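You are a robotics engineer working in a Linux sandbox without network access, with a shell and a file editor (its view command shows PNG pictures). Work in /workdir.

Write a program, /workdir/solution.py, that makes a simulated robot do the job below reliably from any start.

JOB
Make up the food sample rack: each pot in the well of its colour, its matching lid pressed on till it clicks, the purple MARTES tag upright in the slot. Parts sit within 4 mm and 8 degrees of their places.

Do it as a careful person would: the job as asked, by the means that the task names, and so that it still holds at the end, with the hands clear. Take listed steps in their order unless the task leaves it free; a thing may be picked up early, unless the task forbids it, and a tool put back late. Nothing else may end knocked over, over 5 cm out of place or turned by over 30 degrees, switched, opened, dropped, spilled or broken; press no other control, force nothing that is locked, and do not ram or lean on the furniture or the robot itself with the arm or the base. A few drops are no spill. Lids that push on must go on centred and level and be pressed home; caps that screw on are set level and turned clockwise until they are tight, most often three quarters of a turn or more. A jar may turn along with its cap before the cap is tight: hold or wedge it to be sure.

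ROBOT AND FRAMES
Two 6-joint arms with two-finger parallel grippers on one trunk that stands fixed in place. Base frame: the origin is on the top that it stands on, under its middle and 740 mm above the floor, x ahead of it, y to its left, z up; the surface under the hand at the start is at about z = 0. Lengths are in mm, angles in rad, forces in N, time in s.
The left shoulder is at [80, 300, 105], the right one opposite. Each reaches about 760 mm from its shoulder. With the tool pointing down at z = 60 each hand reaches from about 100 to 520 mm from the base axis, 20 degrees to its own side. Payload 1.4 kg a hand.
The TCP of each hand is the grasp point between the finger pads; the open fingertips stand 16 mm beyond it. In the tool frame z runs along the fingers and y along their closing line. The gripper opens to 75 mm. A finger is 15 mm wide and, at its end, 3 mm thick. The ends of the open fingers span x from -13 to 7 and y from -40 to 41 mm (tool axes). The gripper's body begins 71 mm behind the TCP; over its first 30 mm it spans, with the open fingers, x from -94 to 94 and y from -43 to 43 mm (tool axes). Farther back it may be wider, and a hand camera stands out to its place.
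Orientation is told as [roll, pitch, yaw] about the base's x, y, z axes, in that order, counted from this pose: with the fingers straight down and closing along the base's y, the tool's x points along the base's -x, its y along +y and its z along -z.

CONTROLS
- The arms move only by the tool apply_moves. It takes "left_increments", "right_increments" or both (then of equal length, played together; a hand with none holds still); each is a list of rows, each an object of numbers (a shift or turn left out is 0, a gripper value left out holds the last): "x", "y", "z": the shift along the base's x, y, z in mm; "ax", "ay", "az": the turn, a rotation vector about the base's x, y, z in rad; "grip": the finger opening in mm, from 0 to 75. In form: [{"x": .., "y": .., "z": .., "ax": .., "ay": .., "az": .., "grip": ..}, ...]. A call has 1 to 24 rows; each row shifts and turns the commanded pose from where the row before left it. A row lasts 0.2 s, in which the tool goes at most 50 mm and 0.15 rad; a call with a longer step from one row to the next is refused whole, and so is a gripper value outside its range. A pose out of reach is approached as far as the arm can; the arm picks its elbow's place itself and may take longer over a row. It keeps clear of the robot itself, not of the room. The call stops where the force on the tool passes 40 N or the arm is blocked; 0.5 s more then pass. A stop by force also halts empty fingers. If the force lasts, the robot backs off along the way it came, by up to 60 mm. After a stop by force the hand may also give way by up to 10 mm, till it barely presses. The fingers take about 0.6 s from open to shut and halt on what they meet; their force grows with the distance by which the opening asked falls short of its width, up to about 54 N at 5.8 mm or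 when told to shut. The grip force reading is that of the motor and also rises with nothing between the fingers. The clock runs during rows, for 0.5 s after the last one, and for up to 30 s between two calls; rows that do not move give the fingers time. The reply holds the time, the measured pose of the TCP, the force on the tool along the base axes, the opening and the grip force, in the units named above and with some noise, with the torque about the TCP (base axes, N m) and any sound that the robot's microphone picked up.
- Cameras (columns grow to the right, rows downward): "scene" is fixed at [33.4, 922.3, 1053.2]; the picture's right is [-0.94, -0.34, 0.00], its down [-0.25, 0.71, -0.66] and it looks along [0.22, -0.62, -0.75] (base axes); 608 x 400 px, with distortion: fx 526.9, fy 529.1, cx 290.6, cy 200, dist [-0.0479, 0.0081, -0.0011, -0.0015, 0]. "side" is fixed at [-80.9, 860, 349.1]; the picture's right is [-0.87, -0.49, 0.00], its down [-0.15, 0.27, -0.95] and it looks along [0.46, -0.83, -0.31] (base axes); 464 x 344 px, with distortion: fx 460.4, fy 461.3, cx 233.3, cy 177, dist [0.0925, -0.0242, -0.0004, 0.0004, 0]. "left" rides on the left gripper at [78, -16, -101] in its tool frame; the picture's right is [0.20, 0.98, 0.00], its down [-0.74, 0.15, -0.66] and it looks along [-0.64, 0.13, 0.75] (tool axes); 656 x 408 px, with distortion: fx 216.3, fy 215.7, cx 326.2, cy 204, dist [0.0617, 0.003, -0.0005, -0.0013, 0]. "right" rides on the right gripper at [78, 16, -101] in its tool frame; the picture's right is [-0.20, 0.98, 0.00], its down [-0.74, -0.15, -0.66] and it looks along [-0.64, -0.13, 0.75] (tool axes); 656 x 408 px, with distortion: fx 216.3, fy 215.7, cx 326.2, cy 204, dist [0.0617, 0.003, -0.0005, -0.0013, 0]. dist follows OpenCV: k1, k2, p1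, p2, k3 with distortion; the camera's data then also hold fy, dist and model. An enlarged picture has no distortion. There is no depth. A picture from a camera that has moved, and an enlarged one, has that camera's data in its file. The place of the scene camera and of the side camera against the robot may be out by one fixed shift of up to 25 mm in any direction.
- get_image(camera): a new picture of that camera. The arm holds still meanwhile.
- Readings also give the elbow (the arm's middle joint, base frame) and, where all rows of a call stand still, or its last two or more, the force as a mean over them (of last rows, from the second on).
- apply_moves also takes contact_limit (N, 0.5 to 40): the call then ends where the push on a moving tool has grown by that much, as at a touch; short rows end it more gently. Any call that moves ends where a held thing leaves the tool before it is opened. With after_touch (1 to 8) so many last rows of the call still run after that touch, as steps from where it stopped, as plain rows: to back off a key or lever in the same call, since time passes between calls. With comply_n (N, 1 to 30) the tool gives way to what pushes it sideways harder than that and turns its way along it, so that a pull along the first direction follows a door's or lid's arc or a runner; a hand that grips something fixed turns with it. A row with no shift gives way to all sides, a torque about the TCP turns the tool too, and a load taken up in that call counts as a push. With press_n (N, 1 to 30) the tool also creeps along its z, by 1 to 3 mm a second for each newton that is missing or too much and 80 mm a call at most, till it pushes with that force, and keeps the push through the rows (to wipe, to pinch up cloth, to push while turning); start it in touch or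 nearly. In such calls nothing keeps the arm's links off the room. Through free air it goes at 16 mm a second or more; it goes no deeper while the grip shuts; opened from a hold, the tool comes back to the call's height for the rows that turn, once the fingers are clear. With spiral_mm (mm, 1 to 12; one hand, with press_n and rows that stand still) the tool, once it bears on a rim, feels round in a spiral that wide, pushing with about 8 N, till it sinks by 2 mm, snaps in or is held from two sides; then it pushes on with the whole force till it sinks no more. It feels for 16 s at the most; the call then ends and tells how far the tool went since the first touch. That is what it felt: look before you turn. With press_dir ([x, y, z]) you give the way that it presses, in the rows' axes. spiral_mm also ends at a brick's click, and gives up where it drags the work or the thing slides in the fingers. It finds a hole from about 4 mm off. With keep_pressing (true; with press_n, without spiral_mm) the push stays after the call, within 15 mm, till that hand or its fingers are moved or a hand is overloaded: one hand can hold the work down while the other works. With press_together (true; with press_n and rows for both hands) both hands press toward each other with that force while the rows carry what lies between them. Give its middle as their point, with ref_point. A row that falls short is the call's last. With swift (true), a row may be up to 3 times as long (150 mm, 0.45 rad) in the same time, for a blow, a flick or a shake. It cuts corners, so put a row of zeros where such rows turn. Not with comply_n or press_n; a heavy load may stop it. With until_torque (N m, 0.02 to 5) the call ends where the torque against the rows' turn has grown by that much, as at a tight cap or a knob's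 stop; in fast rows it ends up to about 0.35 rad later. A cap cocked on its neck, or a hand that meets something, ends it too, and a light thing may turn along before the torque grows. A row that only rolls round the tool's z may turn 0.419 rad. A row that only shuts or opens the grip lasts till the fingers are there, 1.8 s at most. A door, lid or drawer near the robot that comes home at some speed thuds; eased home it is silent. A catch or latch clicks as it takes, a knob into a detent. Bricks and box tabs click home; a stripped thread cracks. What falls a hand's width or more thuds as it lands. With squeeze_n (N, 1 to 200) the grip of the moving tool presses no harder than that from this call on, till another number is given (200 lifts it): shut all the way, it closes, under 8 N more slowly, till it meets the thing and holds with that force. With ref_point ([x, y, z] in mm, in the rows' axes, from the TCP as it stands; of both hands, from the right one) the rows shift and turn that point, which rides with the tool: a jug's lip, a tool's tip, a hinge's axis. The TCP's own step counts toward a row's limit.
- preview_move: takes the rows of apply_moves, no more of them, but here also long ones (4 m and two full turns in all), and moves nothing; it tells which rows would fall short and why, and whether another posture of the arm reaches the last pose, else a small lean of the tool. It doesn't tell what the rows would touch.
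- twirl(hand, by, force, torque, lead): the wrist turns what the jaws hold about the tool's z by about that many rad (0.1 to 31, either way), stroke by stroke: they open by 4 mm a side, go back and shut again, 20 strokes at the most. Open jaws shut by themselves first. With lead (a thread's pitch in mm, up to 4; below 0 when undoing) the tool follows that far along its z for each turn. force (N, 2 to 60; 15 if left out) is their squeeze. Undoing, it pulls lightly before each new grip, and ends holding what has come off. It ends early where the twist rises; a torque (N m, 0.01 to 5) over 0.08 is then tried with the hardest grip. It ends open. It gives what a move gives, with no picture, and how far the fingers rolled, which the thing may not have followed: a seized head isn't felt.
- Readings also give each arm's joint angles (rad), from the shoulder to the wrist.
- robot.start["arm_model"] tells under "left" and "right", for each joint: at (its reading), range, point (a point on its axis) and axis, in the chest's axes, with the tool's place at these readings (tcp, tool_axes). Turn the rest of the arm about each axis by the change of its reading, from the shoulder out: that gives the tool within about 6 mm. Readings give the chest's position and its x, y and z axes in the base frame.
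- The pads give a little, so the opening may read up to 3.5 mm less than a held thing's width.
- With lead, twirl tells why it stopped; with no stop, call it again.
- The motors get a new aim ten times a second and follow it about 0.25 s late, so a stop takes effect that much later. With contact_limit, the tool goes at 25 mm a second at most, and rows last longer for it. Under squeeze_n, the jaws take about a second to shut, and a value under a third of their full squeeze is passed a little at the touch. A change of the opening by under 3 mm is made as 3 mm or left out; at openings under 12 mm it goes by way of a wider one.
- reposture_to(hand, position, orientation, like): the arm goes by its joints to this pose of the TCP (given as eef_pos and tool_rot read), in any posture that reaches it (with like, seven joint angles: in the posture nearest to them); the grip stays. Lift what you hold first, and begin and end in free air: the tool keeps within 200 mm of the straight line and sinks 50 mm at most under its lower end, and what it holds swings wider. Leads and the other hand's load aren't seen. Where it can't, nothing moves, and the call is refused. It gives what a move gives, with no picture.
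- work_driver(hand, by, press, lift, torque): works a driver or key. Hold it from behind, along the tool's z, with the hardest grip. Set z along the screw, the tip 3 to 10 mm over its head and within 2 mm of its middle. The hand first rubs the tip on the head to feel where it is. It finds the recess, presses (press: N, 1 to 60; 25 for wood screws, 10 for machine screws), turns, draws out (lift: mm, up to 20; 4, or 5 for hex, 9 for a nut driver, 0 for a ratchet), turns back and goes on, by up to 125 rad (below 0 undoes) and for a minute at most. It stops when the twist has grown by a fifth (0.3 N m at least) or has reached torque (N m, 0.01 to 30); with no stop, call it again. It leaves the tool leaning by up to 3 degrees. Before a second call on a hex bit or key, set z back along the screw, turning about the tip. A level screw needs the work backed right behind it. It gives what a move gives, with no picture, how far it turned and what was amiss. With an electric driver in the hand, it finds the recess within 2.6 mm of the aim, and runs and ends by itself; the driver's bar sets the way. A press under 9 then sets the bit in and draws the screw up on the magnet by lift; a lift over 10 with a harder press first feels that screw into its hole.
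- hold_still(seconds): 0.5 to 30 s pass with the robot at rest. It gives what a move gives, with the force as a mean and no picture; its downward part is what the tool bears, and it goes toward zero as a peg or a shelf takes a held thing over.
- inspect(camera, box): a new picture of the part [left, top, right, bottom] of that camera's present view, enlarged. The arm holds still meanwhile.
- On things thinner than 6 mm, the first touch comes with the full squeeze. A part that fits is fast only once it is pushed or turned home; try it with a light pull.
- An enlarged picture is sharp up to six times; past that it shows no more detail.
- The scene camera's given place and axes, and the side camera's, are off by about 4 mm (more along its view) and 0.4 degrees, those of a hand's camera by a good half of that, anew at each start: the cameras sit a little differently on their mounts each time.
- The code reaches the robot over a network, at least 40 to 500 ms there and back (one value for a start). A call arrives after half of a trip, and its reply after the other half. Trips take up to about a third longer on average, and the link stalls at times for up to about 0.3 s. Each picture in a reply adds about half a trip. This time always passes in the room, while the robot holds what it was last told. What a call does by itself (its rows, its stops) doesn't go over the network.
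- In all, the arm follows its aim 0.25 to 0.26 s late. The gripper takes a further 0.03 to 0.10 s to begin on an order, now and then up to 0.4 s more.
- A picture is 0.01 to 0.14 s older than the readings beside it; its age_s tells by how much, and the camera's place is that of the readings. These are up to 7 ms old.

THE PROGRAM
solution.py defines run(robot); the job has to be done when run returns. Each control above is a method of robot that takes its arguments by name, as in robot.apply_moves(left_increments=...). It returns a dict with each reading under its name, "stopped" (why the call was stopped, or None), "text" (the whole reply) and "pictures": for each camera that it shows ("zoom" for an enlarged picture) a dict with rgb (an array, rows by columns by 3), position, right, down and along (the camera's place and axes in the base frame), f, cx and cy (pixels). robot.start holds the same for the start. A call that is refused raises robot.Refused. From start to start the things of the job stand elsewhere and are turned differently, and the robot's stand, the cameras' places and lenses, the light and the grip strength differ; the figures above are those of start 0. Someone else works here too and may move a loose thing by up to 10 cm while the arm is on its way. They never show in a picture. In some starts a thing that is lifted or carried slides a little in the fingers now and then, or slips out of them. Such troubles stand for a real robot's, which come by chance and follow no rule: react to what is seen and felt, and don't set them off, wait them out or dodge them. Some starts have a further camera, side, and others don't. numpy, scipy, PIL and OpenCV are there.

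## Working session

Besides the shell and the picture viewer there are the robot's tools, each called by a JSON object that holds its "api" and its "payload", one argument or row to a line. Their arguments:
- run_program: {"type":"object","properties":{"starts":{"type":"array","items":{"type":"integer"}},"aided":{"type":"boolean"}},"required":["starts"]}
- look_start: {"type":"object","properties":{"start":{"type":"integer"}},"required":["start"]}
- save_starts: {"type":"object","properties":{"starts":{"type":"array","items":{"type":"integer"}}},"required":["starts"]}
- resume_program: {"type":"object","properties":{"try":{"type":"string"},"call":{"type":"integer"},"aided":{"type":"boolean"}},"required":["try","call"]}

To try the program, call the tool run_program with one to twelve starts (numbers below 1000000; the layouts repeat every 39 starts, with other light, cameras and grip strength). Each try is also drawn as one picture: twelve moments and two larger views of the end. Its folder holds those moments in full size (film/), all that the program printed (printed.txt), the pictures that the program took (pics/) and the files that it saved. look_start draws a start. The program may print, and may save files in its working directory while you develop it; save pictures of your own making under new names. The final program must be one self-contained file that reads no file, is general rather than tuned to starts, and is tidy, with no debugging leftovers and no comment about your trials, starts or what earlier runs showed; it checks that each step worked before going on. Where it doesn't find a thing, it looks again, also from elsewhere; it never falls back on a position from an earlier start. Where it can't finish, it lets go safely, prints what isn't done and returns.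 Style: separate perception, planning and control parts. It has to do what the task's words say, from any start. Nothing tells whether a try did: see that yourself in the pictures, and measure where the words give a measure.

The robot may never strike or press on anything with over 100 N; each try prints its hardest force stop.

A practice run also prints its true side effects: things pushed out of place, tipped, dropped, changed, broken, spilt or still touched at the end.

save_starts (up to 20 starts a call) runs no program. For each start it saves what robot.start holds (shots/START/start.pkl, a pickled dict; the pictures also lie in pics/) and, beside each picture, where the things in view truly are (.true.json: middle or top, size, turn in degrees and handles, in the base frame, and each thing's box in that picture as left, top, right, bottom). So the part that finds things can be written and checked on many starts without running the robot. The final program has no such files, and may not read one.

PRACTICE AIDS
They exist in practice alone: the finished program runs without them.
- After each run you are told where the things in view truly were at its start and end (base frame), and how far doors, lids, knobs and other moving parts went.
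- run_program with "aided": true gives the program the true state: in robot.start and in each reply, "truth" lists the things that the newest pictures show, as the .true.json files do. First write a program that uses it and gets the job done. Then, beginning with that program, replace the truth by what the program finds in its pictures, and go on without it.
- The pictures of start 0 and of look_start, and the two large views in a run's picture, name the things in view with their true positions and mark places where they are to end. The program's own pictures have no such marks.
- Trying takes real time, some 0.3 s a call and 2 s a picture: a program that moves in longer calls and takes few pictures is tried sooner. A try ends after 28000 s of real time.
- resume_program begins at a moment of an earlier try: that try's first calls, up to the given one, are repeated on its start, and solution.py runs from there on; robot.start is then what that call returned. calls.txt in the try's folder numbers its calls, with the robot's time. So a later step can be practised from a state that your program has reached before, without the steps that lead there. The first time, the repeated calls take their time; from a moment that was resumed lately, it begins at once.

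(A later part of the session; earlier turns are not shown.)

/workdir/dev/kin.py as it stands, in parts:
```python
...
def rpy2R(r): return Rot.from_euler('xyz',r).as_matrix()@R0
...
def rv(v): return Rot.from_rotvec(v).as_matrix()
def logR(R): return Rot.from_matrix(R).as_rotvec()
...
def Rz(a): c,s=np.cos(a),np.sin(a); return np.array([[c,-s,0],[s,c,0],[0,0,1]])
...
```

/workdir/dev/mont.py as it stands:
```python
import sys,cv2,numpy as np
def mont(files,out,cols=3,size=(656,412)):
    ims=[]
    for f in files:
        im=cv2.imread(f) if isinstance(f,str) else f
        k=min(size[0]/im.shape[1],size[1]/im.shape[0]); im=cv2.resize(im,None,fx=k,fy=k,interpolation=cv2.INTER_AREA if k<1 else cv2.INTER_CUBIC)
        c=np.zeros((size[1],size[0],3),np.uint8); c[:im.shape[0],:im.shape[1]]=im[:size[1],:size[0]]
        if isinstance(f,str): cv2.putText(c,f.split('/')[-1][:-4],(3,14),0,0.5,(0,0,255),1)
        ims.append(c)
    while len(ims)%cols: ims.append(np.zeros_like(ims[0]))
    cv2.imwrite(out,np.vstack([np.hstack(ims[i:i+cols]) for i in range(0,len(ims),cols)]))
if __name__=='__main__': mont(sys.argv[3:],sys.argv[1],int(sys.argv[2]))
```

View /workdir/dev/m1.png

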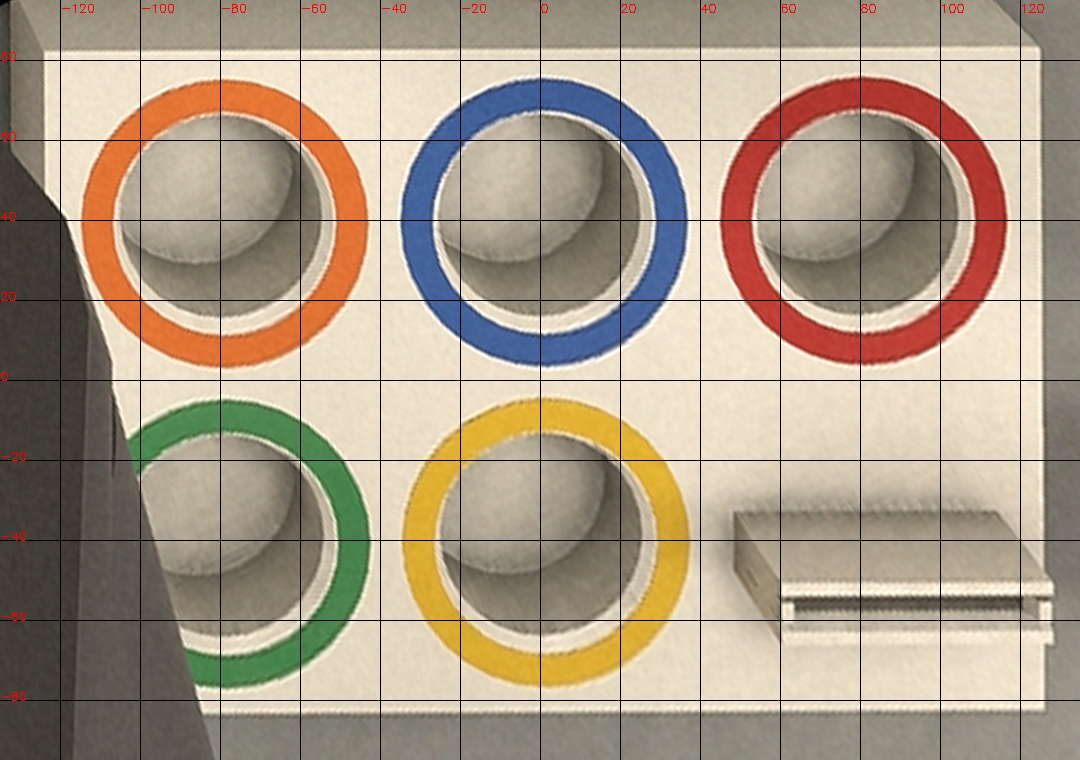

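```bash
cd /workdir; cat > dev/colstat.py <<'E'
import sys,pickle,cv2,json; sys.path.insert(0,'/workdir/dev')
from kin import *
import PIL.Image
# hue/sat scatter of all saturated pixels in truth boxes, white balanced on the bench
def wb(rgb):
    f=rgb.astype(np.float32); s=f[::4,::4].reshape(-1,3); v=s.max(1); sat=(v-s.min(1))/np.maximum(v,1)
    m=(sat<0.25)&(v>70)&(v<200); g=np.median(s[m]/s[m].mean(1,keepdims=True),0)
    return f/g,g,np.median(v[m])
rows=[]
for s in range(39):
    d=pickle.load(open(f'shots/{s}/start.pkl','rb')); out=[]
    for c in('left','right'):
        f,g,lv=wb(d['pictures'][c]['rgb']); hsv=cv2.cvtColor(f/255,cv2.COLOR_RGB2HSV)
        out.append(f'{c[0]} g{np.round(g,2)} lv{lv:.0f}')
        if c=='right':
            for t in json.load(open(f'shots/{s}/pics/000_{c}.true.json'))['things']:
                if t['name']=='sample lid' and 'box' in t:
                    b=t['box']; x=(b[0]+b[2])//2;y=(b[1]+b[3])//2
                    if 3<x<650 and 3<y<400:
                        h=np.median(hsv[y-2:y+3,x-2:x+3].reshape(-1,3),0)
                        if h[1]>.3: rows.append((h[0],h[1],h[2]*255/lv,s))
    if s<14: print(s,out)
rows=np.array(sorted(rows)); 
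for a,b in[(-20,12),(12,35),(35,70),(70,170),(170,260),(340,361)]:
    r=rows[(rows[:,0]>=a)&(rows[:,0]<b)]
    if len(r): print(len(r),np.round(r.min(0),2),np.round(r.max(0),2))
ims=[pickle.load(open(f'shots/{s}/start.pkl','rb'))['pictures']['left']['rgb'][:,:,::-1] for s in (3,7,10,13,17,20,24,29,33)]
from mont import mont; mont(ims,'dev/m1.png',3,(560,350))
E
python3 dev/colstat.py
```

```text
0 ['l g[1.02 1.   0.97] lv141', 'r g[0.98 1.02 1.  ] lv158']
1 ['l g[1.01 1.01 0.98] lv125', 'r g[1.04 1.01 0.95] lv130']
2 ['l g[1.01 1.02 0.97] lv160', 'r g[1.03 1.02 0.95] lv166']
3 ['l g[1.01 1.   0.99] lv132', 'r g[1.04 0.99 0.96] lv176']
4 ['l g[1.06 1.   0.94] lv150', 'r g[1.01 1.02 0.98] lv147']
5 ['l g[1.07 1.01 0.92] lv147', 'r g[1.04 1.02 0.94] lv152']
6 ['l g[1.03 1.02 0.95] lv138', 'r g[1.02 1.01 0.97] lv143']
7 ['l g[1.   1.01 0.99] lv138', 'r g[1.   1.01 0.99] lv145']
8 ['l g[0.98 1.01 1.01] lv144', 'r g[0.98 1.01 1.01] lv136']
9 ['l g[1.03 1.   0.98] lv149', 'r g[1.01 1.   0.98] lv160']
10 ['l g[1.05 1.   0.95] lv153', 'r g[1.03 1.01 0.97] lv164']
11 ['l g[1.01 1.01 0.98] lv140', 'r g[1.03 1.01 0.96] lv147']
12 ['l g[1.01 1.   0.99] lv132', 'r g[1.05 1.   0.96] lv150']
13 ['l g[1.   1.01 1.  ] lv136', 'r g[0.97 1.01 1.02] lv139']
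23 [0.77 0.59 0.99 0.  ] [ 2.51  0.69  1.33 37.  ]
12 [19.53  0.64  1.38 10.  ] [22.8   0.74  1.55 33.  ]
24 [42.59  0.54  0.86  3.  ] [54.63  0.76  1.59 38.  ]
33 [132.53   0.35   0.63   0.  ] [136.12   0.49   1.25  38.  ]
21 [219.53   0.51   0.88   0.  ] [221.13   0.62   1.36  36.  ]
```

View /workdir/dev/m1.png

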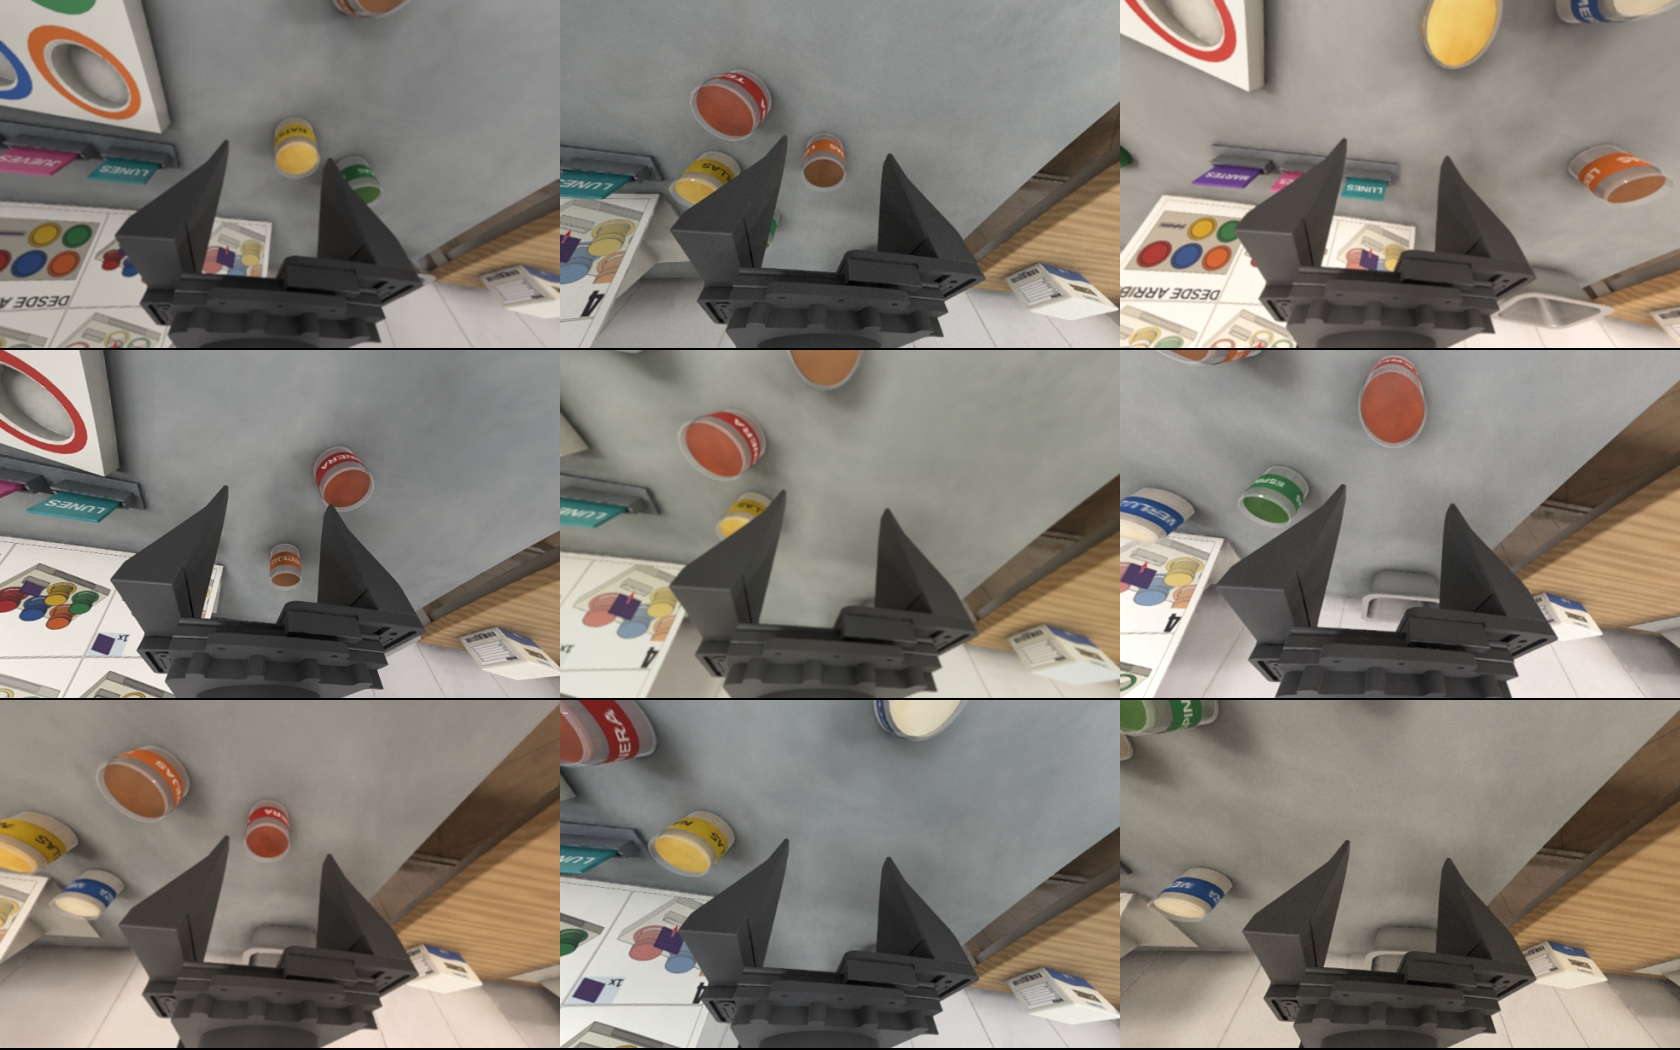

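```bash
cd /workdir; cat > dev/vis0.py <<'E'
import cv2
from kin import *
from scipy.optimize import least_squares, minimize
HUES={'red':(359,11,.45),'orange':(22,10,.5),'yellow':(46,12,.45),'green':(135,25,.25),'blue':(220,18,.33),'purple':(265,20,.35),
 'meat':(10,10,.35),'lentil':(24,10,.35),'custard':(45,12,.3),'spinach':(112,28,.25),'fish':(42,22,.1)}
FOOD={'red':'meat','orange':'lentil','yellow':'custard','green':'spinach','blue':'fish'}
WELLS={'orange':(-80,40),'blue':(0,40),'red':(80,40),'green':(-80,-40),'yellow':(0,-40)}
class View:
    def __init__(s,pic):
        f=pic['rgb'].astype(np.float32); a=f[::4,::4].reshape(-1,3); v=a.max(1); sat=(v-a.min(1))/np.maximum(v,1)
        m=(sat<0.25)&(v>90)&(v<220); g=np.median(a[m]/a[m].mean(1,keepdims=True),0)
        s.rgb=f/g; s.hsv=cv2.cvtColor(cv2.GaussianBlur(s.rgb,(0,0),0.7),cv2.COLOR_RGB2HSV); s.pic=pic
        s.R=Rot.from_matrix(np.c_[pic['right'],pic['down'],pic['along']]).as_matrix(); s.t=np.array(pic['position'],float); s.m={}
    def mask(s,c):
        if c not in s.m:
            h,t,sm=HUES[c]; H,S,V=cv2.split(s.hsv)
            s.m[c]=((np.abs((H-h+180)%360-180)<t)&(S>sm)&(V>(170 if c=='fish' else 40))).astype(np.float32)
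        return s.m[c]
    def proj(s,P,R=None,t=None):
        R=s.R if R is None else R; t=s.t if t is None else t; p=s.pic
        C=(P-t)@R; z=np.maximum(C[:,2],1e-3); x=np.clip(C[:,0]/z,-3,3);y=np.clip(C[:,1]/z,-3,3)
        k1,k2,p1,p2,k3=p.get('dist',np.zeros(5)); r2=x*x+y*y; g=1+r2*(k1+r2*k2)
        return np.c_[p['f']*(x*g+2*p1*x*y+p2*(r2+2*x*x))+p['cx'],p.get('fy',p['f'])*(y*g+p1*(r2+2*y*y)+2*p2*x*y)+p['cy']]+OFF
OFF=0.
def samp(img,U):
    U=U.astype(np.float32); return cv2.remap(img,U[...,0],U[...,1],cv2.INTER_LINEAR,borderMode=cv2.BORDER_REPLICATE)
G=dict(rz=24.,ri=28.,ro=36.,lt=28.,lb=28.,lz=14.,lz0=0.,fr=22.,fz=51.,br=24.5,b0=18.,b1=40.)
def curves(kind,col,pos,yaw,eye,g=G):
    "list of (radius name, z name, centre xy, angles, inward, colour)"
    a=np.linspace(0,2*np.pi,48,endpoint=False); out=[]
    if kind=='rack':
        for c,w in WELLS.items():
            o=(Rz(yaw)@[*w,0])[:2]
            out+=[('ro','rz',o,a,'in',c),('ri','rz',o,a,'out',c)]
        return out
    d=eye[:2]-pos; o=np.zeros(2); face=lambda r:(np.cos(a)*d[0]+np.sin(a)*d[1]-r)/np.linalg.norm(eye-[*pos,20])
    if kind=='lid': return [('lt','lz',o,a[face(28)<-0.05],'in',col),('lb','lz0',o,a[face(28)>0.1],'in',col)]
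    return [('fr','fz',o,a[face(22)<0.0],'in',FOOD[col]),('br','b0',o,a[face(24.5)>0.25],'up',col),('br','b1',o,a[face(24.5)>0.25],'down',col)]
def pts(cv,pos,g=G):
    r,z,o,a,_,_=cv; return np.c_[pos[0]+o[0]+g[r]*np.cos(a),pos[1]+o[1]+g[r]*np.sin(a),np.full(len(a),g[z])]
def search(v,cv,pos,L,g=G):
    a=cv[3]
    if not len(a): return None
    P=pts(cv,pos,g); rad=np.c_[np.cos(a),np.sin(a),0*a]; T=np.c_[-np.sin(a),np.cos(a),0*a]
    D={'in':-rad,'out':rad,'up':0*rad+[0,0,1],'down':0*rad-[0,0,1]}[cv[4]]
    u=v.proj(P); t=v.proj(P+0.1*T)-u; n=np.c_[t[:,1],-t[:,0]]/np.maximum(np.linalg.norm(t,axis=1),1e-9)[:,None]
    k=((v.proj(P+D)-u)*n).sum(1); n*=-np.sign(k)[:,None]
    S=np.arange(-L-2,L+2.01,.5); U=u[:,None]+n[:,None]*S[None,:,None]
    C=samp(v.rgb,U); M=samp(v.mask(cv[5]),U)
    st=np.linalg.norm(C[:,5:-1]-C[:,1:-5],axis=2) # centres S[3:-3]
    sc=st[:,1:-1]*M[:,:-8]*(1-0.8*M[:,8:])*np.exp(-0.5*(S[4:-4]/L)**2)*(st[:,1:-1]>=st[:,:-2])*(st[:,1:-1]>=st[:,2:])
    j=sc.argmax(1); i=np.arange(len(a)); y0,y1,y2=st[i,j],st[i,j+1],st[i,j+2]
    s=S[4+j]+0.25*(y0-y2)/np.minimum(y0-2*y1+y2,-1e-6)
    h,w=v.rgb.shape[:2]
    out=C[i,j+8]
    ok=(sc[i,j]>8)&(u[:,0]>4)&(u[:,0]<w-5)&(u[:,1]>4)&(u[:,1]<h-5)&(out.max(1)>80)&(np.abs(k)>0.25)&((P-v.t)@v.R[:,2]>20)
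    if not ok.any(): return None
    return (cv[0],cv[1],cv[2],a[ok],cv[4],cv[5]),(u+n*s[:,None])[ok],n[ok]
def things(truth,view0=None):
    out=[]
    for t in truth:
        p=np.array(t['centre'][:2],float)
        if t['name']=='sample rack': out.append(['rack',None,p,np.radians(t['yaw'])])
        elif t['name']=='sample lid': out.append(['lid',None,p,0])
        elif t['name'].endswith('sample'): out.append(['pot',{v:k for k,v in FOOD.items()}[t['name'].split()[0]],p,0])
    return out
def coarse(v,TH):
    P={c:[] for c in WELLS}
    a=np.linspace(0,6.28,12,endpoint=False); cir=np.c_[np.cos(a),np.sin(a),0*a]
    for k,c,p,y in TH:
        if k=='rack':
            for c,w in WELLS.items(): P[c].append(cir*32+Rz(y)@[*w,24]+[*p,0])
        elif k=='lid': P[c].append(cir*20+[*p,14])
    P={c:np.vstack(P[c]) for c in P}
    x=np.zeros(3)
    for sg in(14,6,3):
        B={c:np.pad(cv2.GaussianBlur(v.mask(c),(0,0),sg),1) for c in P}
        def f(x):
            R=rv(x)@v.R; return -sum(np.sqrt(samp(B[c],v.proj(P[c],R)[None]+1)).sum() for c in P)
        x=minimize(f,x,method='Nelder-Mead',options=dict(initial_simplex=x+np.vstack([np.zeros(3),np.eye(3)*sg/400]),xatol=1e-3,fatol=.01)).x
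    v.R=rv(x)@v.R
def fitview(v,TH,Ls=(8,5,3,2),g=G):
    for L in Ls:
        M=[(i,m) for i,(k,c,p,y) in enumerate(TH) for cv in curves(k,c,p,y,v.t,g) for m in [search(v,cv,p,L,g)] if m]
        if not M: return None
        P=np.vstack([pts(m[0],TH[i][2],g) for i,m in M]); U=np.vstack([m[1] for i,m in M]); N=np.vstack([m[2] for i,m in M])
        f=lambda x:np.r_[((v.proj(P,rv(x[3:])@v.R,v.t+x[:3])-U)*N).sum(1),x[:3]/20,x[3:]*5]
        r=least_squares(f,np.zeros(6),loss='cauchy',f_scale=L/4,x_scale=[1,1,1,.005,.005,.005])
        v.R=rv(r.x[3:])@v.R; v.t=v.t+r.x[:3]
    return M,r.fun[:-6],np.linalg.inv(r.jac.T@r.jac)
def draw(v,TH,M=None,g=G,k=2):
    im=cv2.resize(np.clip(v.rgb,0,255).astype(np.uint8)[:,:,::-1],None,fx=k,fy=k,interpolation=cv2.INTER_CUBIC)
    for kk,c,p,y in TH:
        for cv in curves(kk,c,p,y,v.t,g):
            if len(cv[3]):
                for u in v.proj(pts(cv,p,g)): cv2.circle(im,tuple(np.int32((u+.5)*k)),1,(255,0,255),-1)
    for i,m in M or []:
        for u in m[1]: cv2.circle(im,tuple(np.int32((u+.5)*k)),1,(0,255,0),-1)
    return im
def lidcolours(TH,scene):
    v=View(scene)
    L=[t for t in TH if t[0]=='lid']; from scipy.optimize import linear_sum_assignment
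    cols=list(WELLS); C=np.array([[samp(cv2.GaussianBlur(v.mask(c),(0,0),8),v.proj(np.array([[*t[2],10]]))[None])[0,0] for c in cols] for t in L])
    return C
E
cat > dev/cal0.py <<'E'
import sys,pickle; sys.path.insert(0,'/workdir/dev')
from vis0 import *
from scipy.optimize import linear_sum_assignment
from mont import mont
np.set_printoptions(precision=2,suppress=True,linewidth=170)
run=sys.argv[1]
L=pickle.load(open(f'runs/{run}/log.pkl','rb')); TH=things(L[0]['truth'])
C=sum(lidcolours(TH,e['pic']) for e in L if e['cam']!='left')
for t,j in zip([t for t in TH if t[0]=='lid'],linear_sum_assignment(-C)[1]): t[1]=list(WELLS)[j]
ims=[];out=[]
for e in L:
    if e['cam']=='scene': continue
    v=View(e['pic']); R0_,t0=v.R,v.t; coarse(v,TH); r=fitview(v,TH)
    if r is None: continue
    M,res,cov=r; out.append((e['cam'],v.R,v.t))
    if len(out)%6==0: print(e['cam'],len(res),'%.2f'%np.median(abs(res)),v.t-t0,np.degrees(logR(v.R@R0_.T)),np.sqrt(np.diag(cov))[:3]); ims.append(draw(v,TH,M))
    e['fit']=(v.R,v.t,len(res),np.median(abs(res)))
mont(ims[:4]+ims[6:8],'dev/m1.png',2,(984,612))
pickle.dump((L,TH),open(f'dev/fit_{run}.pkl','wb'))
E
time python3 dev/cal0.py 006_start21
```

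```text
left 598 0.40 [-9.95 -2.19 -2.93] [-0.48 -2.51  0.77] [0.42 0.24 0.43]
left 636 0.33 [-8.17 -1.03 -2.84] [-0.54 -2.4   0.73] [0.31 0.28 0.26]
left 517 0.28 [-8.84 -1.32 -2.64] [-0.87 -2.45  0.81] [0.47 0.37 0.36]
left 534 0.36 [-11.38  -2.57  -4.3 ] [-0.89 -2.5   0.84] [0.44 0.34 0.46]
left 183 0.31 [-7.07  5.11 -1.56] [-0.89 -2.81  0.95] [1.26 0.54 1.13]
left 118 0.26 [-4.35  3.48  1.22] [ 1.17 -1.53  0.91] [0.8  1.03 1.2 ]
right 622 0.31 [ 4.41 -4.03 -5.39] [-2.24  0.67  1.49] [0.55 0.41 0.37]
right 589 0.27 [ 4.75 -3.18 -4.08] [-2.    1.32  1.12] [0.33 0.26 0.3 ]
right 445 0.28 [ 5.57 -3.68 -5.82] [-2.27  0.89  1.27] [0.45 0.31 0.23]
right 559 0.40 [ 3.17 -4.36 -2.34] [-1.23  1.41  1.6 ] [0.49 0.28 0.36]
right 129 0.28 [ 0.98 -3.86  3.59] [1.67 0.97 1.51] [2.79 1.   1.91]
real	0m15.129s
user	0m14.922s
sys	0m0.397s
```

View /workdir/dev/m1.png

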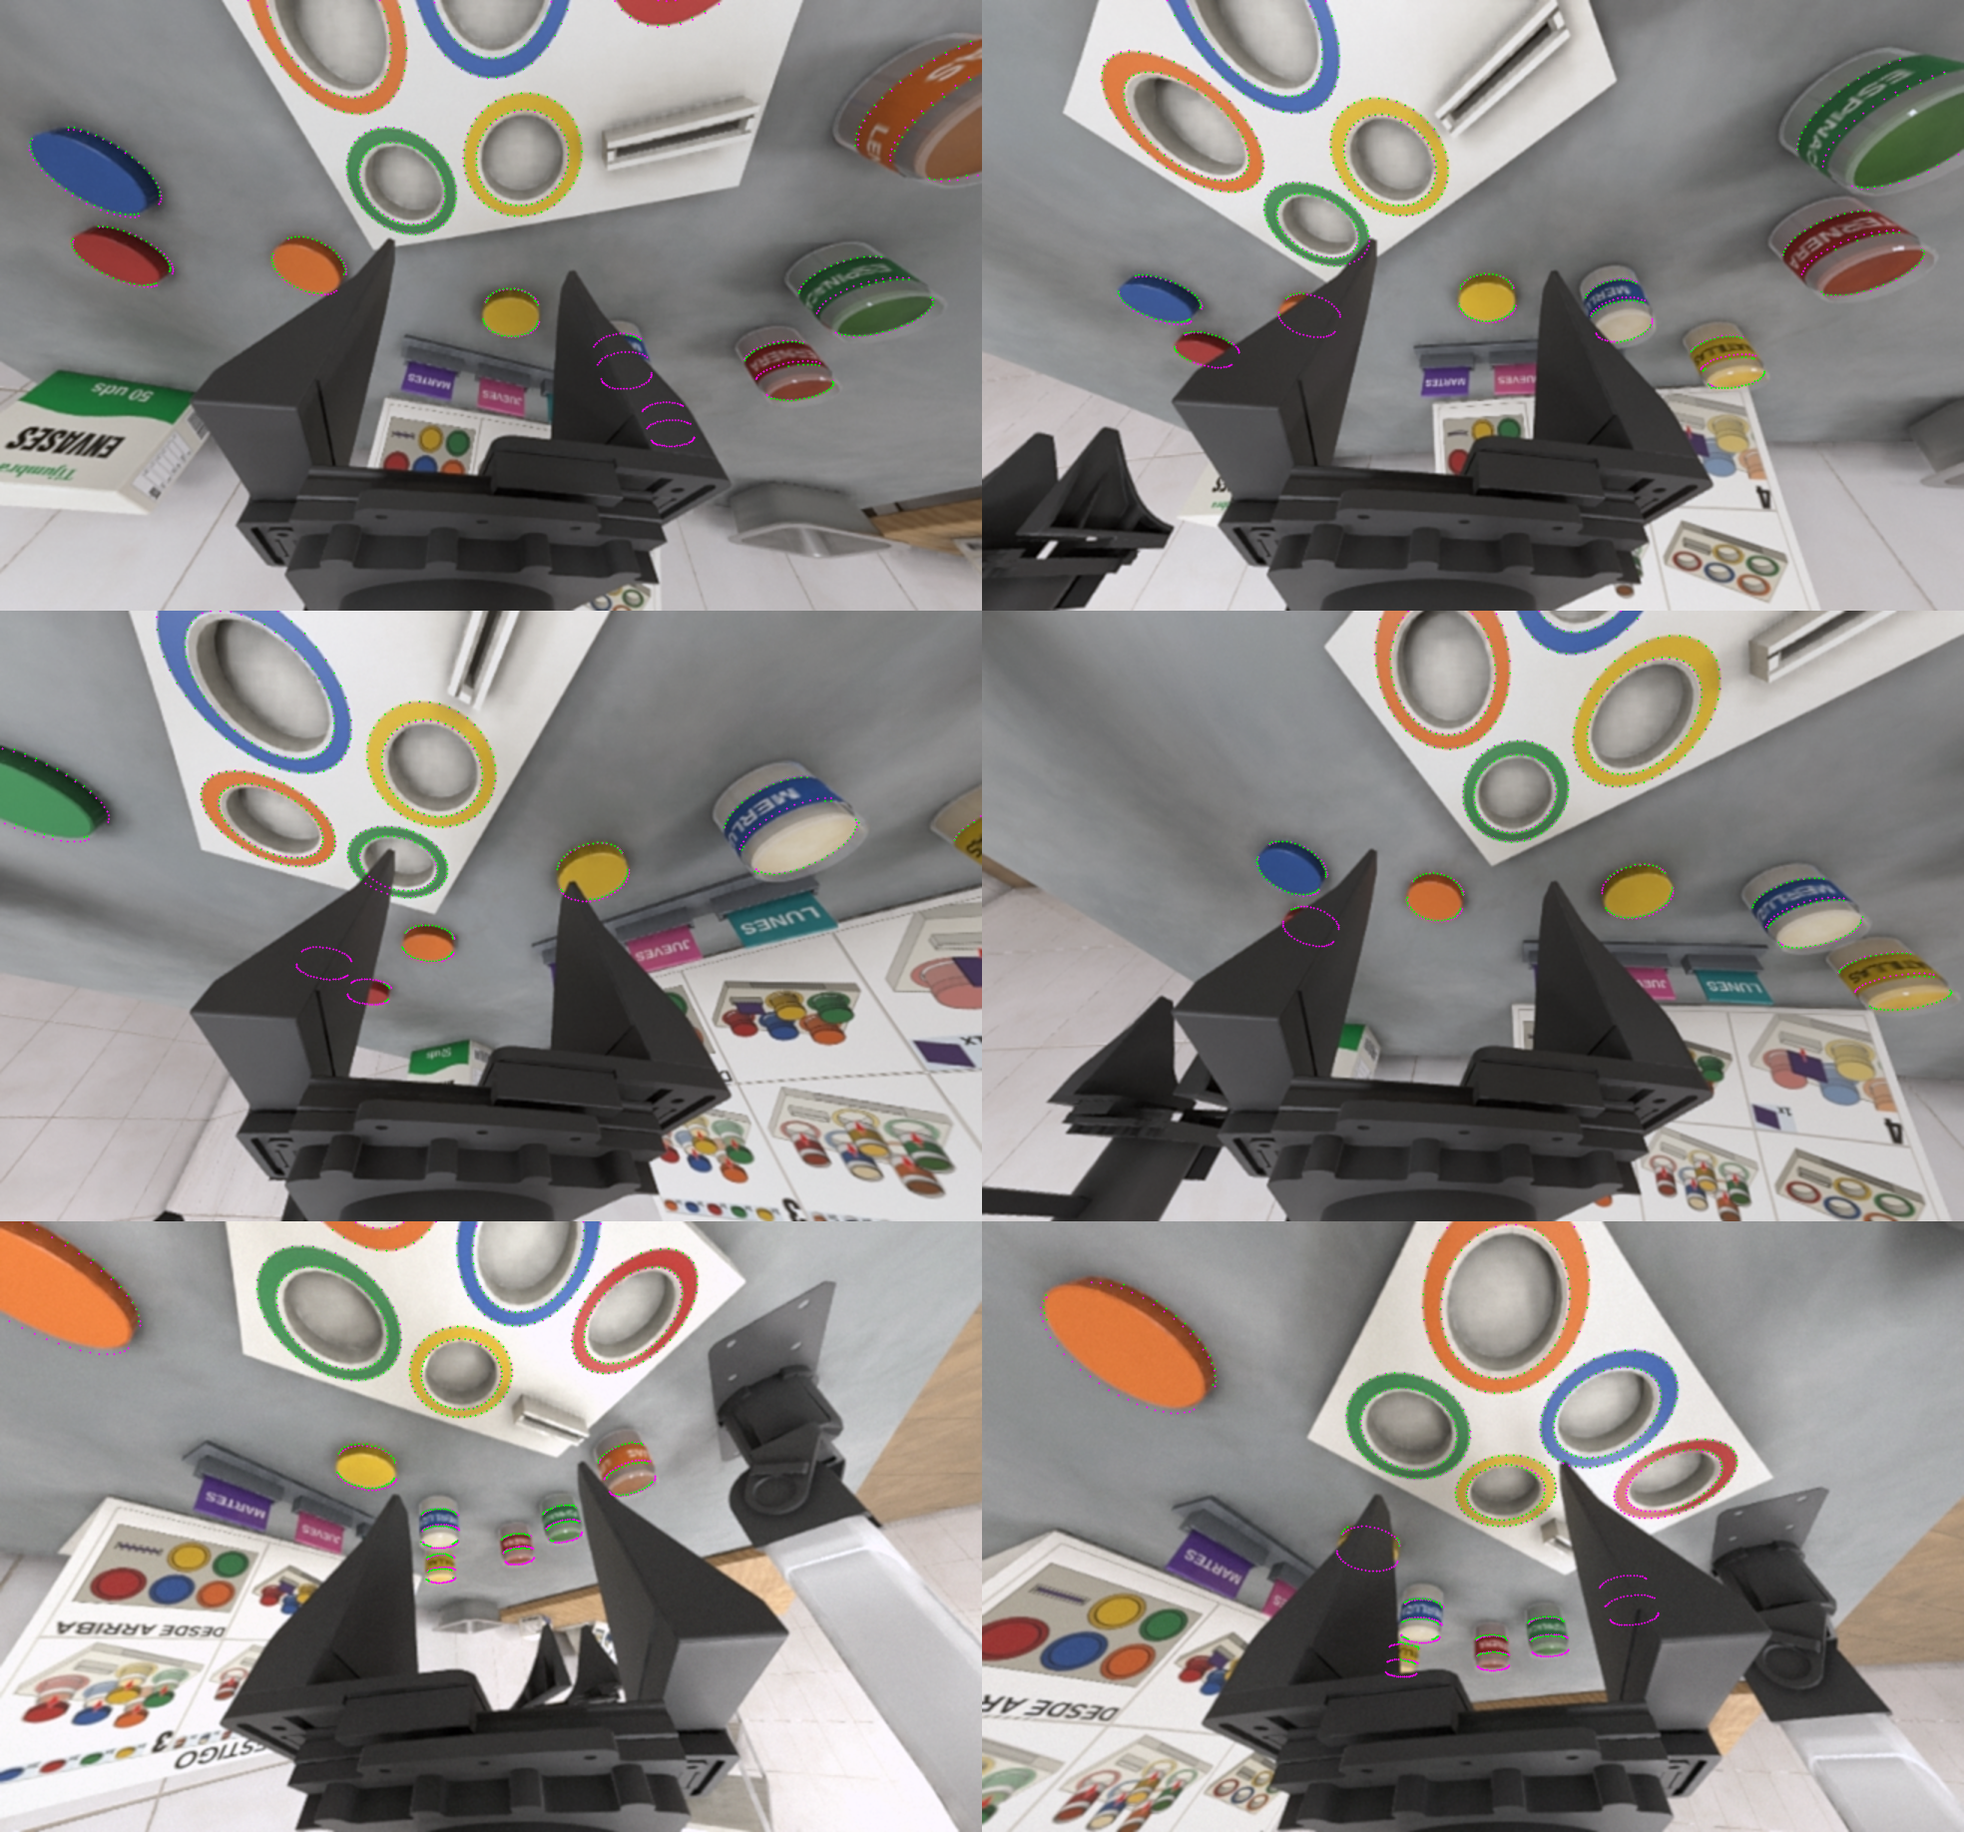

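```bash
cd /workdir; cat > dev/cal1.py <<'E'
import sys,pickle; sys.path.insert(0,'/workdir/dev')
import vis0
from vis0 import *
np.set_printoptions(precision=2,suppress=True,linewidth=170)
run=sys.argv[1]
L,TH=pickle.load(open(f'dev/fit_{run}.pkl','rb'))
G.update(b1=44.,fz=50.)
E_=[e for e in L if 'fit' in e and e['fit'][2]>60]; V=[View(e['pic']) for e in E_]
for v,e in zip(V,E_): v.R,v.t=e['fit'][:2]
names=[k for k in G if k!='lz0']; T0=[t[2].copy() for t in TH]; yaw0=TH[0][3]; off=np.zeros(2); dm=np.zeros(2)
for it,Ls in enumerate([5,4,3,2,2,1.5,1.5]):
    ng=len(names)+2+2*len(TH)+1; H=np.zeros((ng,ng)); b=np.zeros(ng); keep=[]; allr=[]
    for v in V:
        rows=[];res=[]
        for i,(k,c,p,y) in enumerate(TH):
            for cv in curves(k,c,p,y,v.t):
                m=search(v,cv,p,Ls)
                if not m: continue
                P=pts(m[0],p); u=v.proj(P); r=((u-m[1])*m[2]).sum(1)
                JX=np.stack([((v.proj(P+d*1e-2)-u)*m[2]).sum(1)/1e-2 for d in np.eye(3)],1)
                J=np.zeros((len(r),6+ng)); J[:,:3]=-JX; J[:,3:6]=-np.cross(P-v.t,JX); a=m[0][3]
                J[:,6+names.index(cv[0])]=JX[:,0]*np.cos(a)+JX[:,1]*np.sin(a)
                if cv[1] in names: J[:,6+names.index(cv[1])]=JX[:,2]
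                J[:,6+len(names)]=1 # edge bias
                o=6+len(names)+2+2*i; J[:,o:o+2]=JX[:,:2]
                if k=='rack': J[:,-1]=np.cross(P-[*p,0],JX)[:,2]
                rows.append(J);res.append(r+off[0])
        if not rows: keep.append(None); continue
        J=np.vstack(rows); r=np.concatenate(res); w=1/(1+(r/(Ls/5))**2)/0.3**2; A=J.T@(J*w[:,None]); g=J.T@(w*r); allr.append(r)
        A[:6,:6]+=np.diag([.01]*3+[100]*3); Ai=np.linalg.inv(A[:6,:6])
        H+=A[6:,6:]-A[6:,:6]@Ai@A[:6,6:]; b+=g[6:]-A[6:,:6]@Ai@g[:6]; keep.append((Ai,A[:6,6:],g[:6])); v.cov=Ai
    o=len(names)+2
    for i,t in enumerate(TH):
        for j in(0,1): H[o+2*i+j,o+2*i+j]+=1/.3**2; b[o+2*i+j]+=(t[2][j]-T0[i][j])/.3**2
    H+=np.eye(ng)*1e-3; x=-np.linalg.solve(H,b)
    for k,n in enumerate(names): G[n]+=x[k]
    off+=x[len(names):o]
    for i,t in enumerate(TH): t[2]=t[2]+x[o+2*i:o+2*i+2]
    TH[0][3]+=x[-1]
    for v,k in zip(V,keep):
        if k: d=-k[0]@(k[2]+k[1]@x); v.t=v.t+d[:3]; v.R=rv(d[3:])@v.R
print(np.median(abs(np.concatenate(allr))),{k:round(float(v),2) for k,v in G.items()},off)
print(np.array([t[2]-a for t,a in zip(TH,T0)]).ravel(),np.degrees(TH[0][3]-yaw0))
for v,e in zip(V,E_): e['fit']=(v.R,v.t,v.cov)
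pickle.dump((E_,TH),open(f'dev/ba_{run}.pkl','wb'))
E
(python3 dev/cal0.py 006_start4 >/dev/null; python3 dev/cal1.py 006_start4) & (python3 dev/cal0.py 006_start14 > /dev/null;python3 dev/cal1.py 006_start14; python3 dev/cal1.py 006_start21); wait
```

```text
0.09396321159140693 {'rz': 25.93, 'ri': 28.02, 'ro': 35.91, 'lt': 27.52, 'lb': 27.74, 'lz': 13.37, 'lz0': 0.0, 'fr': 22.32, 'fz': 51.79, 'br': 24.75, 'b0': 19.75, 'b1': 44.72} [0. 0.]
[-0.2  -0.17  0.09 -0.11 -0.23 -0.1  -0.07  0.38 -0.29 -0.23  0.28  0.28  0.86  0.07 -0.08 -0.15 -0.4   0.32 -0.1   0.14  0.14 -0.44] 0.23854755426889357
0.12456170465846744 {'rz': 26.0, 'ri': 28.03, 'ro': 35.9, 'lt': 27.62, 'lb': 27.78, 'lz': 13.46, 'lz0': 0.0, 'fr': 22.43, 'fz': 52.0, 'br': 24.61, 'b0': 19.67, 'b1': 44.78} [-0.23  0.  ]
[-0.45 -0.19  0.58  0.34  0.18  0.09 -0.57  0.09  0.42  0.21 -0.57 -0.03  0.48 -0.74  0.49 -0.38 -0.36  0.39 -0.23  0.31  0.05 -0.07] -0.35488794084956377
0.11095115863410343 {'rz': 25.8, 'ri': 28.01, 'ro': 35.91, 'lt': 27.72, 'lb': 27.83, 'lz': 13.29, 'lz0': 0.0, 'fr': 22.47, 'fz': 51.63, 'br': 24.7, 'b0': 19.44, 'b1': 44.52} [-0.16  0.  ]
[ 0.39 -0.21 -0.2  -0.4   0.46 -0.28 -0.19  0.38 -0.58  0.32  0.6   0.15 -0.09 -0.05 -0.32  0.39 -0.29  0.09  0.03 -0.34  0.19 -0.06] 0.4295089106706142
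```

```bash
cd /workdir; cat > dev/cal2.py <<'E'
import sys,pickle; sys.path.insert(0,'/workdir/dev')
from vis0 import *
np.set_printoptions(precision=2,suppress=True,linewidth=200)
def mount(e):
    h=e['cam']; p=np.array(e['state'][h+'_eef_pos']);R=rpy2R(e['state'][h+'_tool_rot']); pic=e['pic']
    return R.T@(pic['position']-p), R.T@np.c_[pic['right'],pic['down'],pic['along']]
def torques(h,q):
    p,R,(sh,el,w4,w)=fk(h,q,True); s=SGN[h]; ax=Rz(-s*q[0])@[0,1,0]; g=np.array([0,0,-9.81e-3])
    M=[((sh+el)/2,1.3),((el+w4)/2,1.0),((w4+w)/2,.45),(w+60*R[:,2]+3*R[:,0],.9)]
    t=[sum(np.cross(c-o,m*g)@ax for c,m in M[i:]) for i,o in enumerate((sh,el,w4))]
    a5=np.cross(R[:,2],ax); a5/=np.linalg.norm(a5)
    return np.array([0,*t,s*np.cross(M[3][0]-w,M[3][1]*g)@a5*-1,-s*np.cross(R[:,0]*3,M[3][1]*g)@R[:,2]])
def load(run,h):
    E_,TH=pickle.load(open(f'dev/ba_{run}.pkl','rb')); E_=[e for e in E_ if e['cam']==h]
    ms=[mount(e) for e in E_]; mt=np.mean([m[0] for m in ms],0); mR=Rot.from_matrix(np.mean([m[1] for m in ms],0)).as_matrix()
    D=[]
    for e in E_:
        pic=e['pic']; Rc=Rot.from_matrix(np.c_[pic['right'],pic['down'],pic['along']]).as_matrix(); R=Rc@mR.T; p=pic['position']-R@mt
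        q=ik(h,p,R); D.append((q,*e['fit'],torques(h,q),ik(h,*e['cmd'][h])))
    return D,mt,mR
if __name__=='__main__':
  for run in sys.argv[1:]:
    for h in SGN:
        D,mt,mR=load(run,h)
        if run==sys.argv[1]: print(mt,mR.T.ravel()*100)
        def err(x,d):
            q,Rf,tf,cov,tau,qc=d
            p,R=fk(h,q+x[:6]+x[6:12]*tau); Rc=R@rv(x[15:18])@mR; tc=p+R@(mt+x[12:15])
            return np.r_[tf-tc,logR(Rf@Rc.T)]
        W=[np.linalg.cholesky(np.linalg.inv(d[3]+np.diag([.5]*3+[.003]*3)**2)).T for d in D]
        f=lambda x:np.r_[np.concatenate([w@err(x,d) for w,d in zip(W,D)]),x[:6]/.05,x[6:12]/.03,x[12:15]/2,x[15:]/.005]
        r=least_squares(f,np.zeros(18),loss='soft_l1',x_scale='jac'); x=r.x
        Er=np.array([err(x,d) for d in D if np.trace(d[3][:3,:3])<.25])
        print(run,h,len(Er),'off',np.degrees(x[:6]),'comp',np.degrees(x[6:12]),'mt',x[12:15],np.degrees(x[15:]),'\n   rms',Er[:,:3].std(0),np.degrees(Er[:,3:].std(0)))
        DQ=[]
        for d in D:
            if np.trace(d[3][:3,:3])>.25: continue
            R=d[1]@(rv(x[15:18])@mR).T; p=d[2]-R@(mt+x[12:15]); DQ.append(ik(h,p,R)-(d[0]+x[:6]+x[6:12]*d[4]))
        print('   dq rms',np.degrees(np.std(DQ,0)),'tau',np.mean([d[4] for d in D],0),np.std([d[4] for d in D],0))
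E
python3 dev/cal2.py 006_start21 006_start4 006_start14
```

```text
[ 77.64 -16.57 -99.25] [ 20.27  97.92  -0.05 -73.84  15.25 -65.69 -64.31  13.35  75.4 ]
006_start21 left 32 off [ 1.21 -1.79  4.32 -1.7   1.12  1.99] comp [ 0.    0.12 -0.68  0.86  0.69  0.23] mt [ 2.14  0.1  -2.65] [-0.36 -0.27 -0.03] 
   rms [1.16 4.03 1.15] [0.35 0.17 0.13]
   dq rms [0.88 0.47 0.39 0.26 0.57 0.81] tau [0.   5.33 4.82 0.29 0.01 0.  ] [0.   1.76 0.18 0.16 0.02 0.  ]
[ 78.56  15.83 -99.96] [-20.26  97.93   0.01 -73.82 -15.27 -65.71 -64.35 -13.32  75.38]
006_start21 right 27 off [-0.74  0.41 -3.29  0.82 -0.75 -2.25] comp [ 0.    0.04  0.7   0.55 -0.33  0.26] mt [-1.21  1.06  1.18] [-0.13  0.11 -0.07] 
   rms [0.87 0.95 0.74] [0.34 0.15 0.19]
   dq rms [0.16 0.07 0.28 0.11 0.29 0.21] tau [ 0.    6.54  4.83  0.31 -0.   -0.  ] [0.   1.47 0.17 0.16 0.01 0.  ]
006_start4 left 31 off [-1.31  1.66 -1.22  2.8  -0.35  0.52] comp [-0.   -0.03  0.02  0.98 -0.64  0.16] mt [-0.8   5.8   2.52] [ 0.11 -0.32 -0.09] 
   rms [1.15 2.79 1.53] [0.31 0.09 0.12]
   dq rms [0.32 0.6  1.07 0.51 0.21 0.35] tau [ 0.    6.13  4.86  0.38  0.   -0.  ] [0.   1.81 0.17 0.15 0.01 0.  ]
006_start4 right 30 off [ 0.51 -1.4   0.51 -1.25  0.29  0.4 ] comp [-0.    0.12  0.04  0.43 -0.3   0.52] mt [ 4.44 -0.7  -5.08] [-0.   -0.33  0.04] 
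   rms [0.41 1.34 0.46] [0.24 0.11 0.13]
   dq rms [0.28 0.3  0.26 0.15 0.23 0.23] tau [ 0.    6.82  4.82  0.35 -0.   -0.  ] [0.   1.78 0.15 0.14 0.01 0.  ]
006_start14 left 31 off [-0.01 -0.01 -3.54  0.33  0.84 -0.68] comp [ 0.    0.04  0.78 -0.17 -0.04 -0.05] mt [1.12 0.42 3.37] [-0.12  0.02 -0.02] 
   rms [0.51 0.47 0.86] [0.44 0.13 0.17]
   dq rms [0.21 0.09 0.18 0.11 0.44 0.13] tau [ 0.    5.11  4.84  0.31 -0.   -0.  ] [0.   1.56 0.17 0.16 0.02 0.  ]
006_start14 right 28 off [-0.96 -0.83  1.35  0.66 -1.59  1.55] comp [ 0.    0.09 -0.21  0.86 -0.    0.4 ] mt [2.14 0.39 2.17] [ 0.24 -0.25  0.01] 
   rms [0.99 0.38 0.54] [0.19 0.08 0.11]
   dq rms [0.14 0.15 0.3  0.1  0.15 0.12] tau [0.   6.56 4.79 0.29 0.   0.  ] [0.   1.47 0.16 0.13 0.01 0.  ]
```

```bash
cd /workdir; cat > dev/cal3.py <<'E'
import sys; sys.path.insert(0,'/workdir/dev')
from cal2 import *
import matplotlib; matplotlib.use('Agg'); import matplotlib.pyplot as plt
fig,ax=plt.subplots(6,6,figsize=(19,14)); k=0
for run in sys.argv[1:]:
    for h in SGN:
        D,mt,mR=load(run,h)
        good=[i for i,d in enumerate(D) if np.trace(d[3][:3,:3])<.25]
        def dq(x,d):
            R=d[1]@(rv(x[3:6])@mR).T; return ik(h,d[2]-R@(mt+x[:3]),R)-d[0]
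        Q=np.array([dq(np.zeros(6),D[i]) for i in good]); q=np.array([D[i][0] for i in good]); mv=np.array([np.sign(D[i][0]-D[i-1][0]) for i in good])
        for j in range(6):
            m=np.degrees(np.median(Q[:,j])); ax[k,j].scatter(q[:,j],np.degrees(Q[:,j]),c=mv[:,j],cmap='coolwarm',s=16); ax[k,j].set_ylim(m-1.2,m+1.2); ax[k,j].grid()
        k+=1
plt.tight_layout(); plt.savefig('dev/m1.png',dpi=90)
E
python3 dev/cal3.py 006_start21 006_start4 006_start14
```

```text
Traceback (most recent call last):
  File "/workdir/dev/cal3.py", line 3, in <module>
    import matplotlib; matplotlib.use('Agg'); import matplotlib.pyplot as plt
    ^^^^^^^^^^^^^^^^^
ModuleNotFoundError: No module named 'matplotlib'
```

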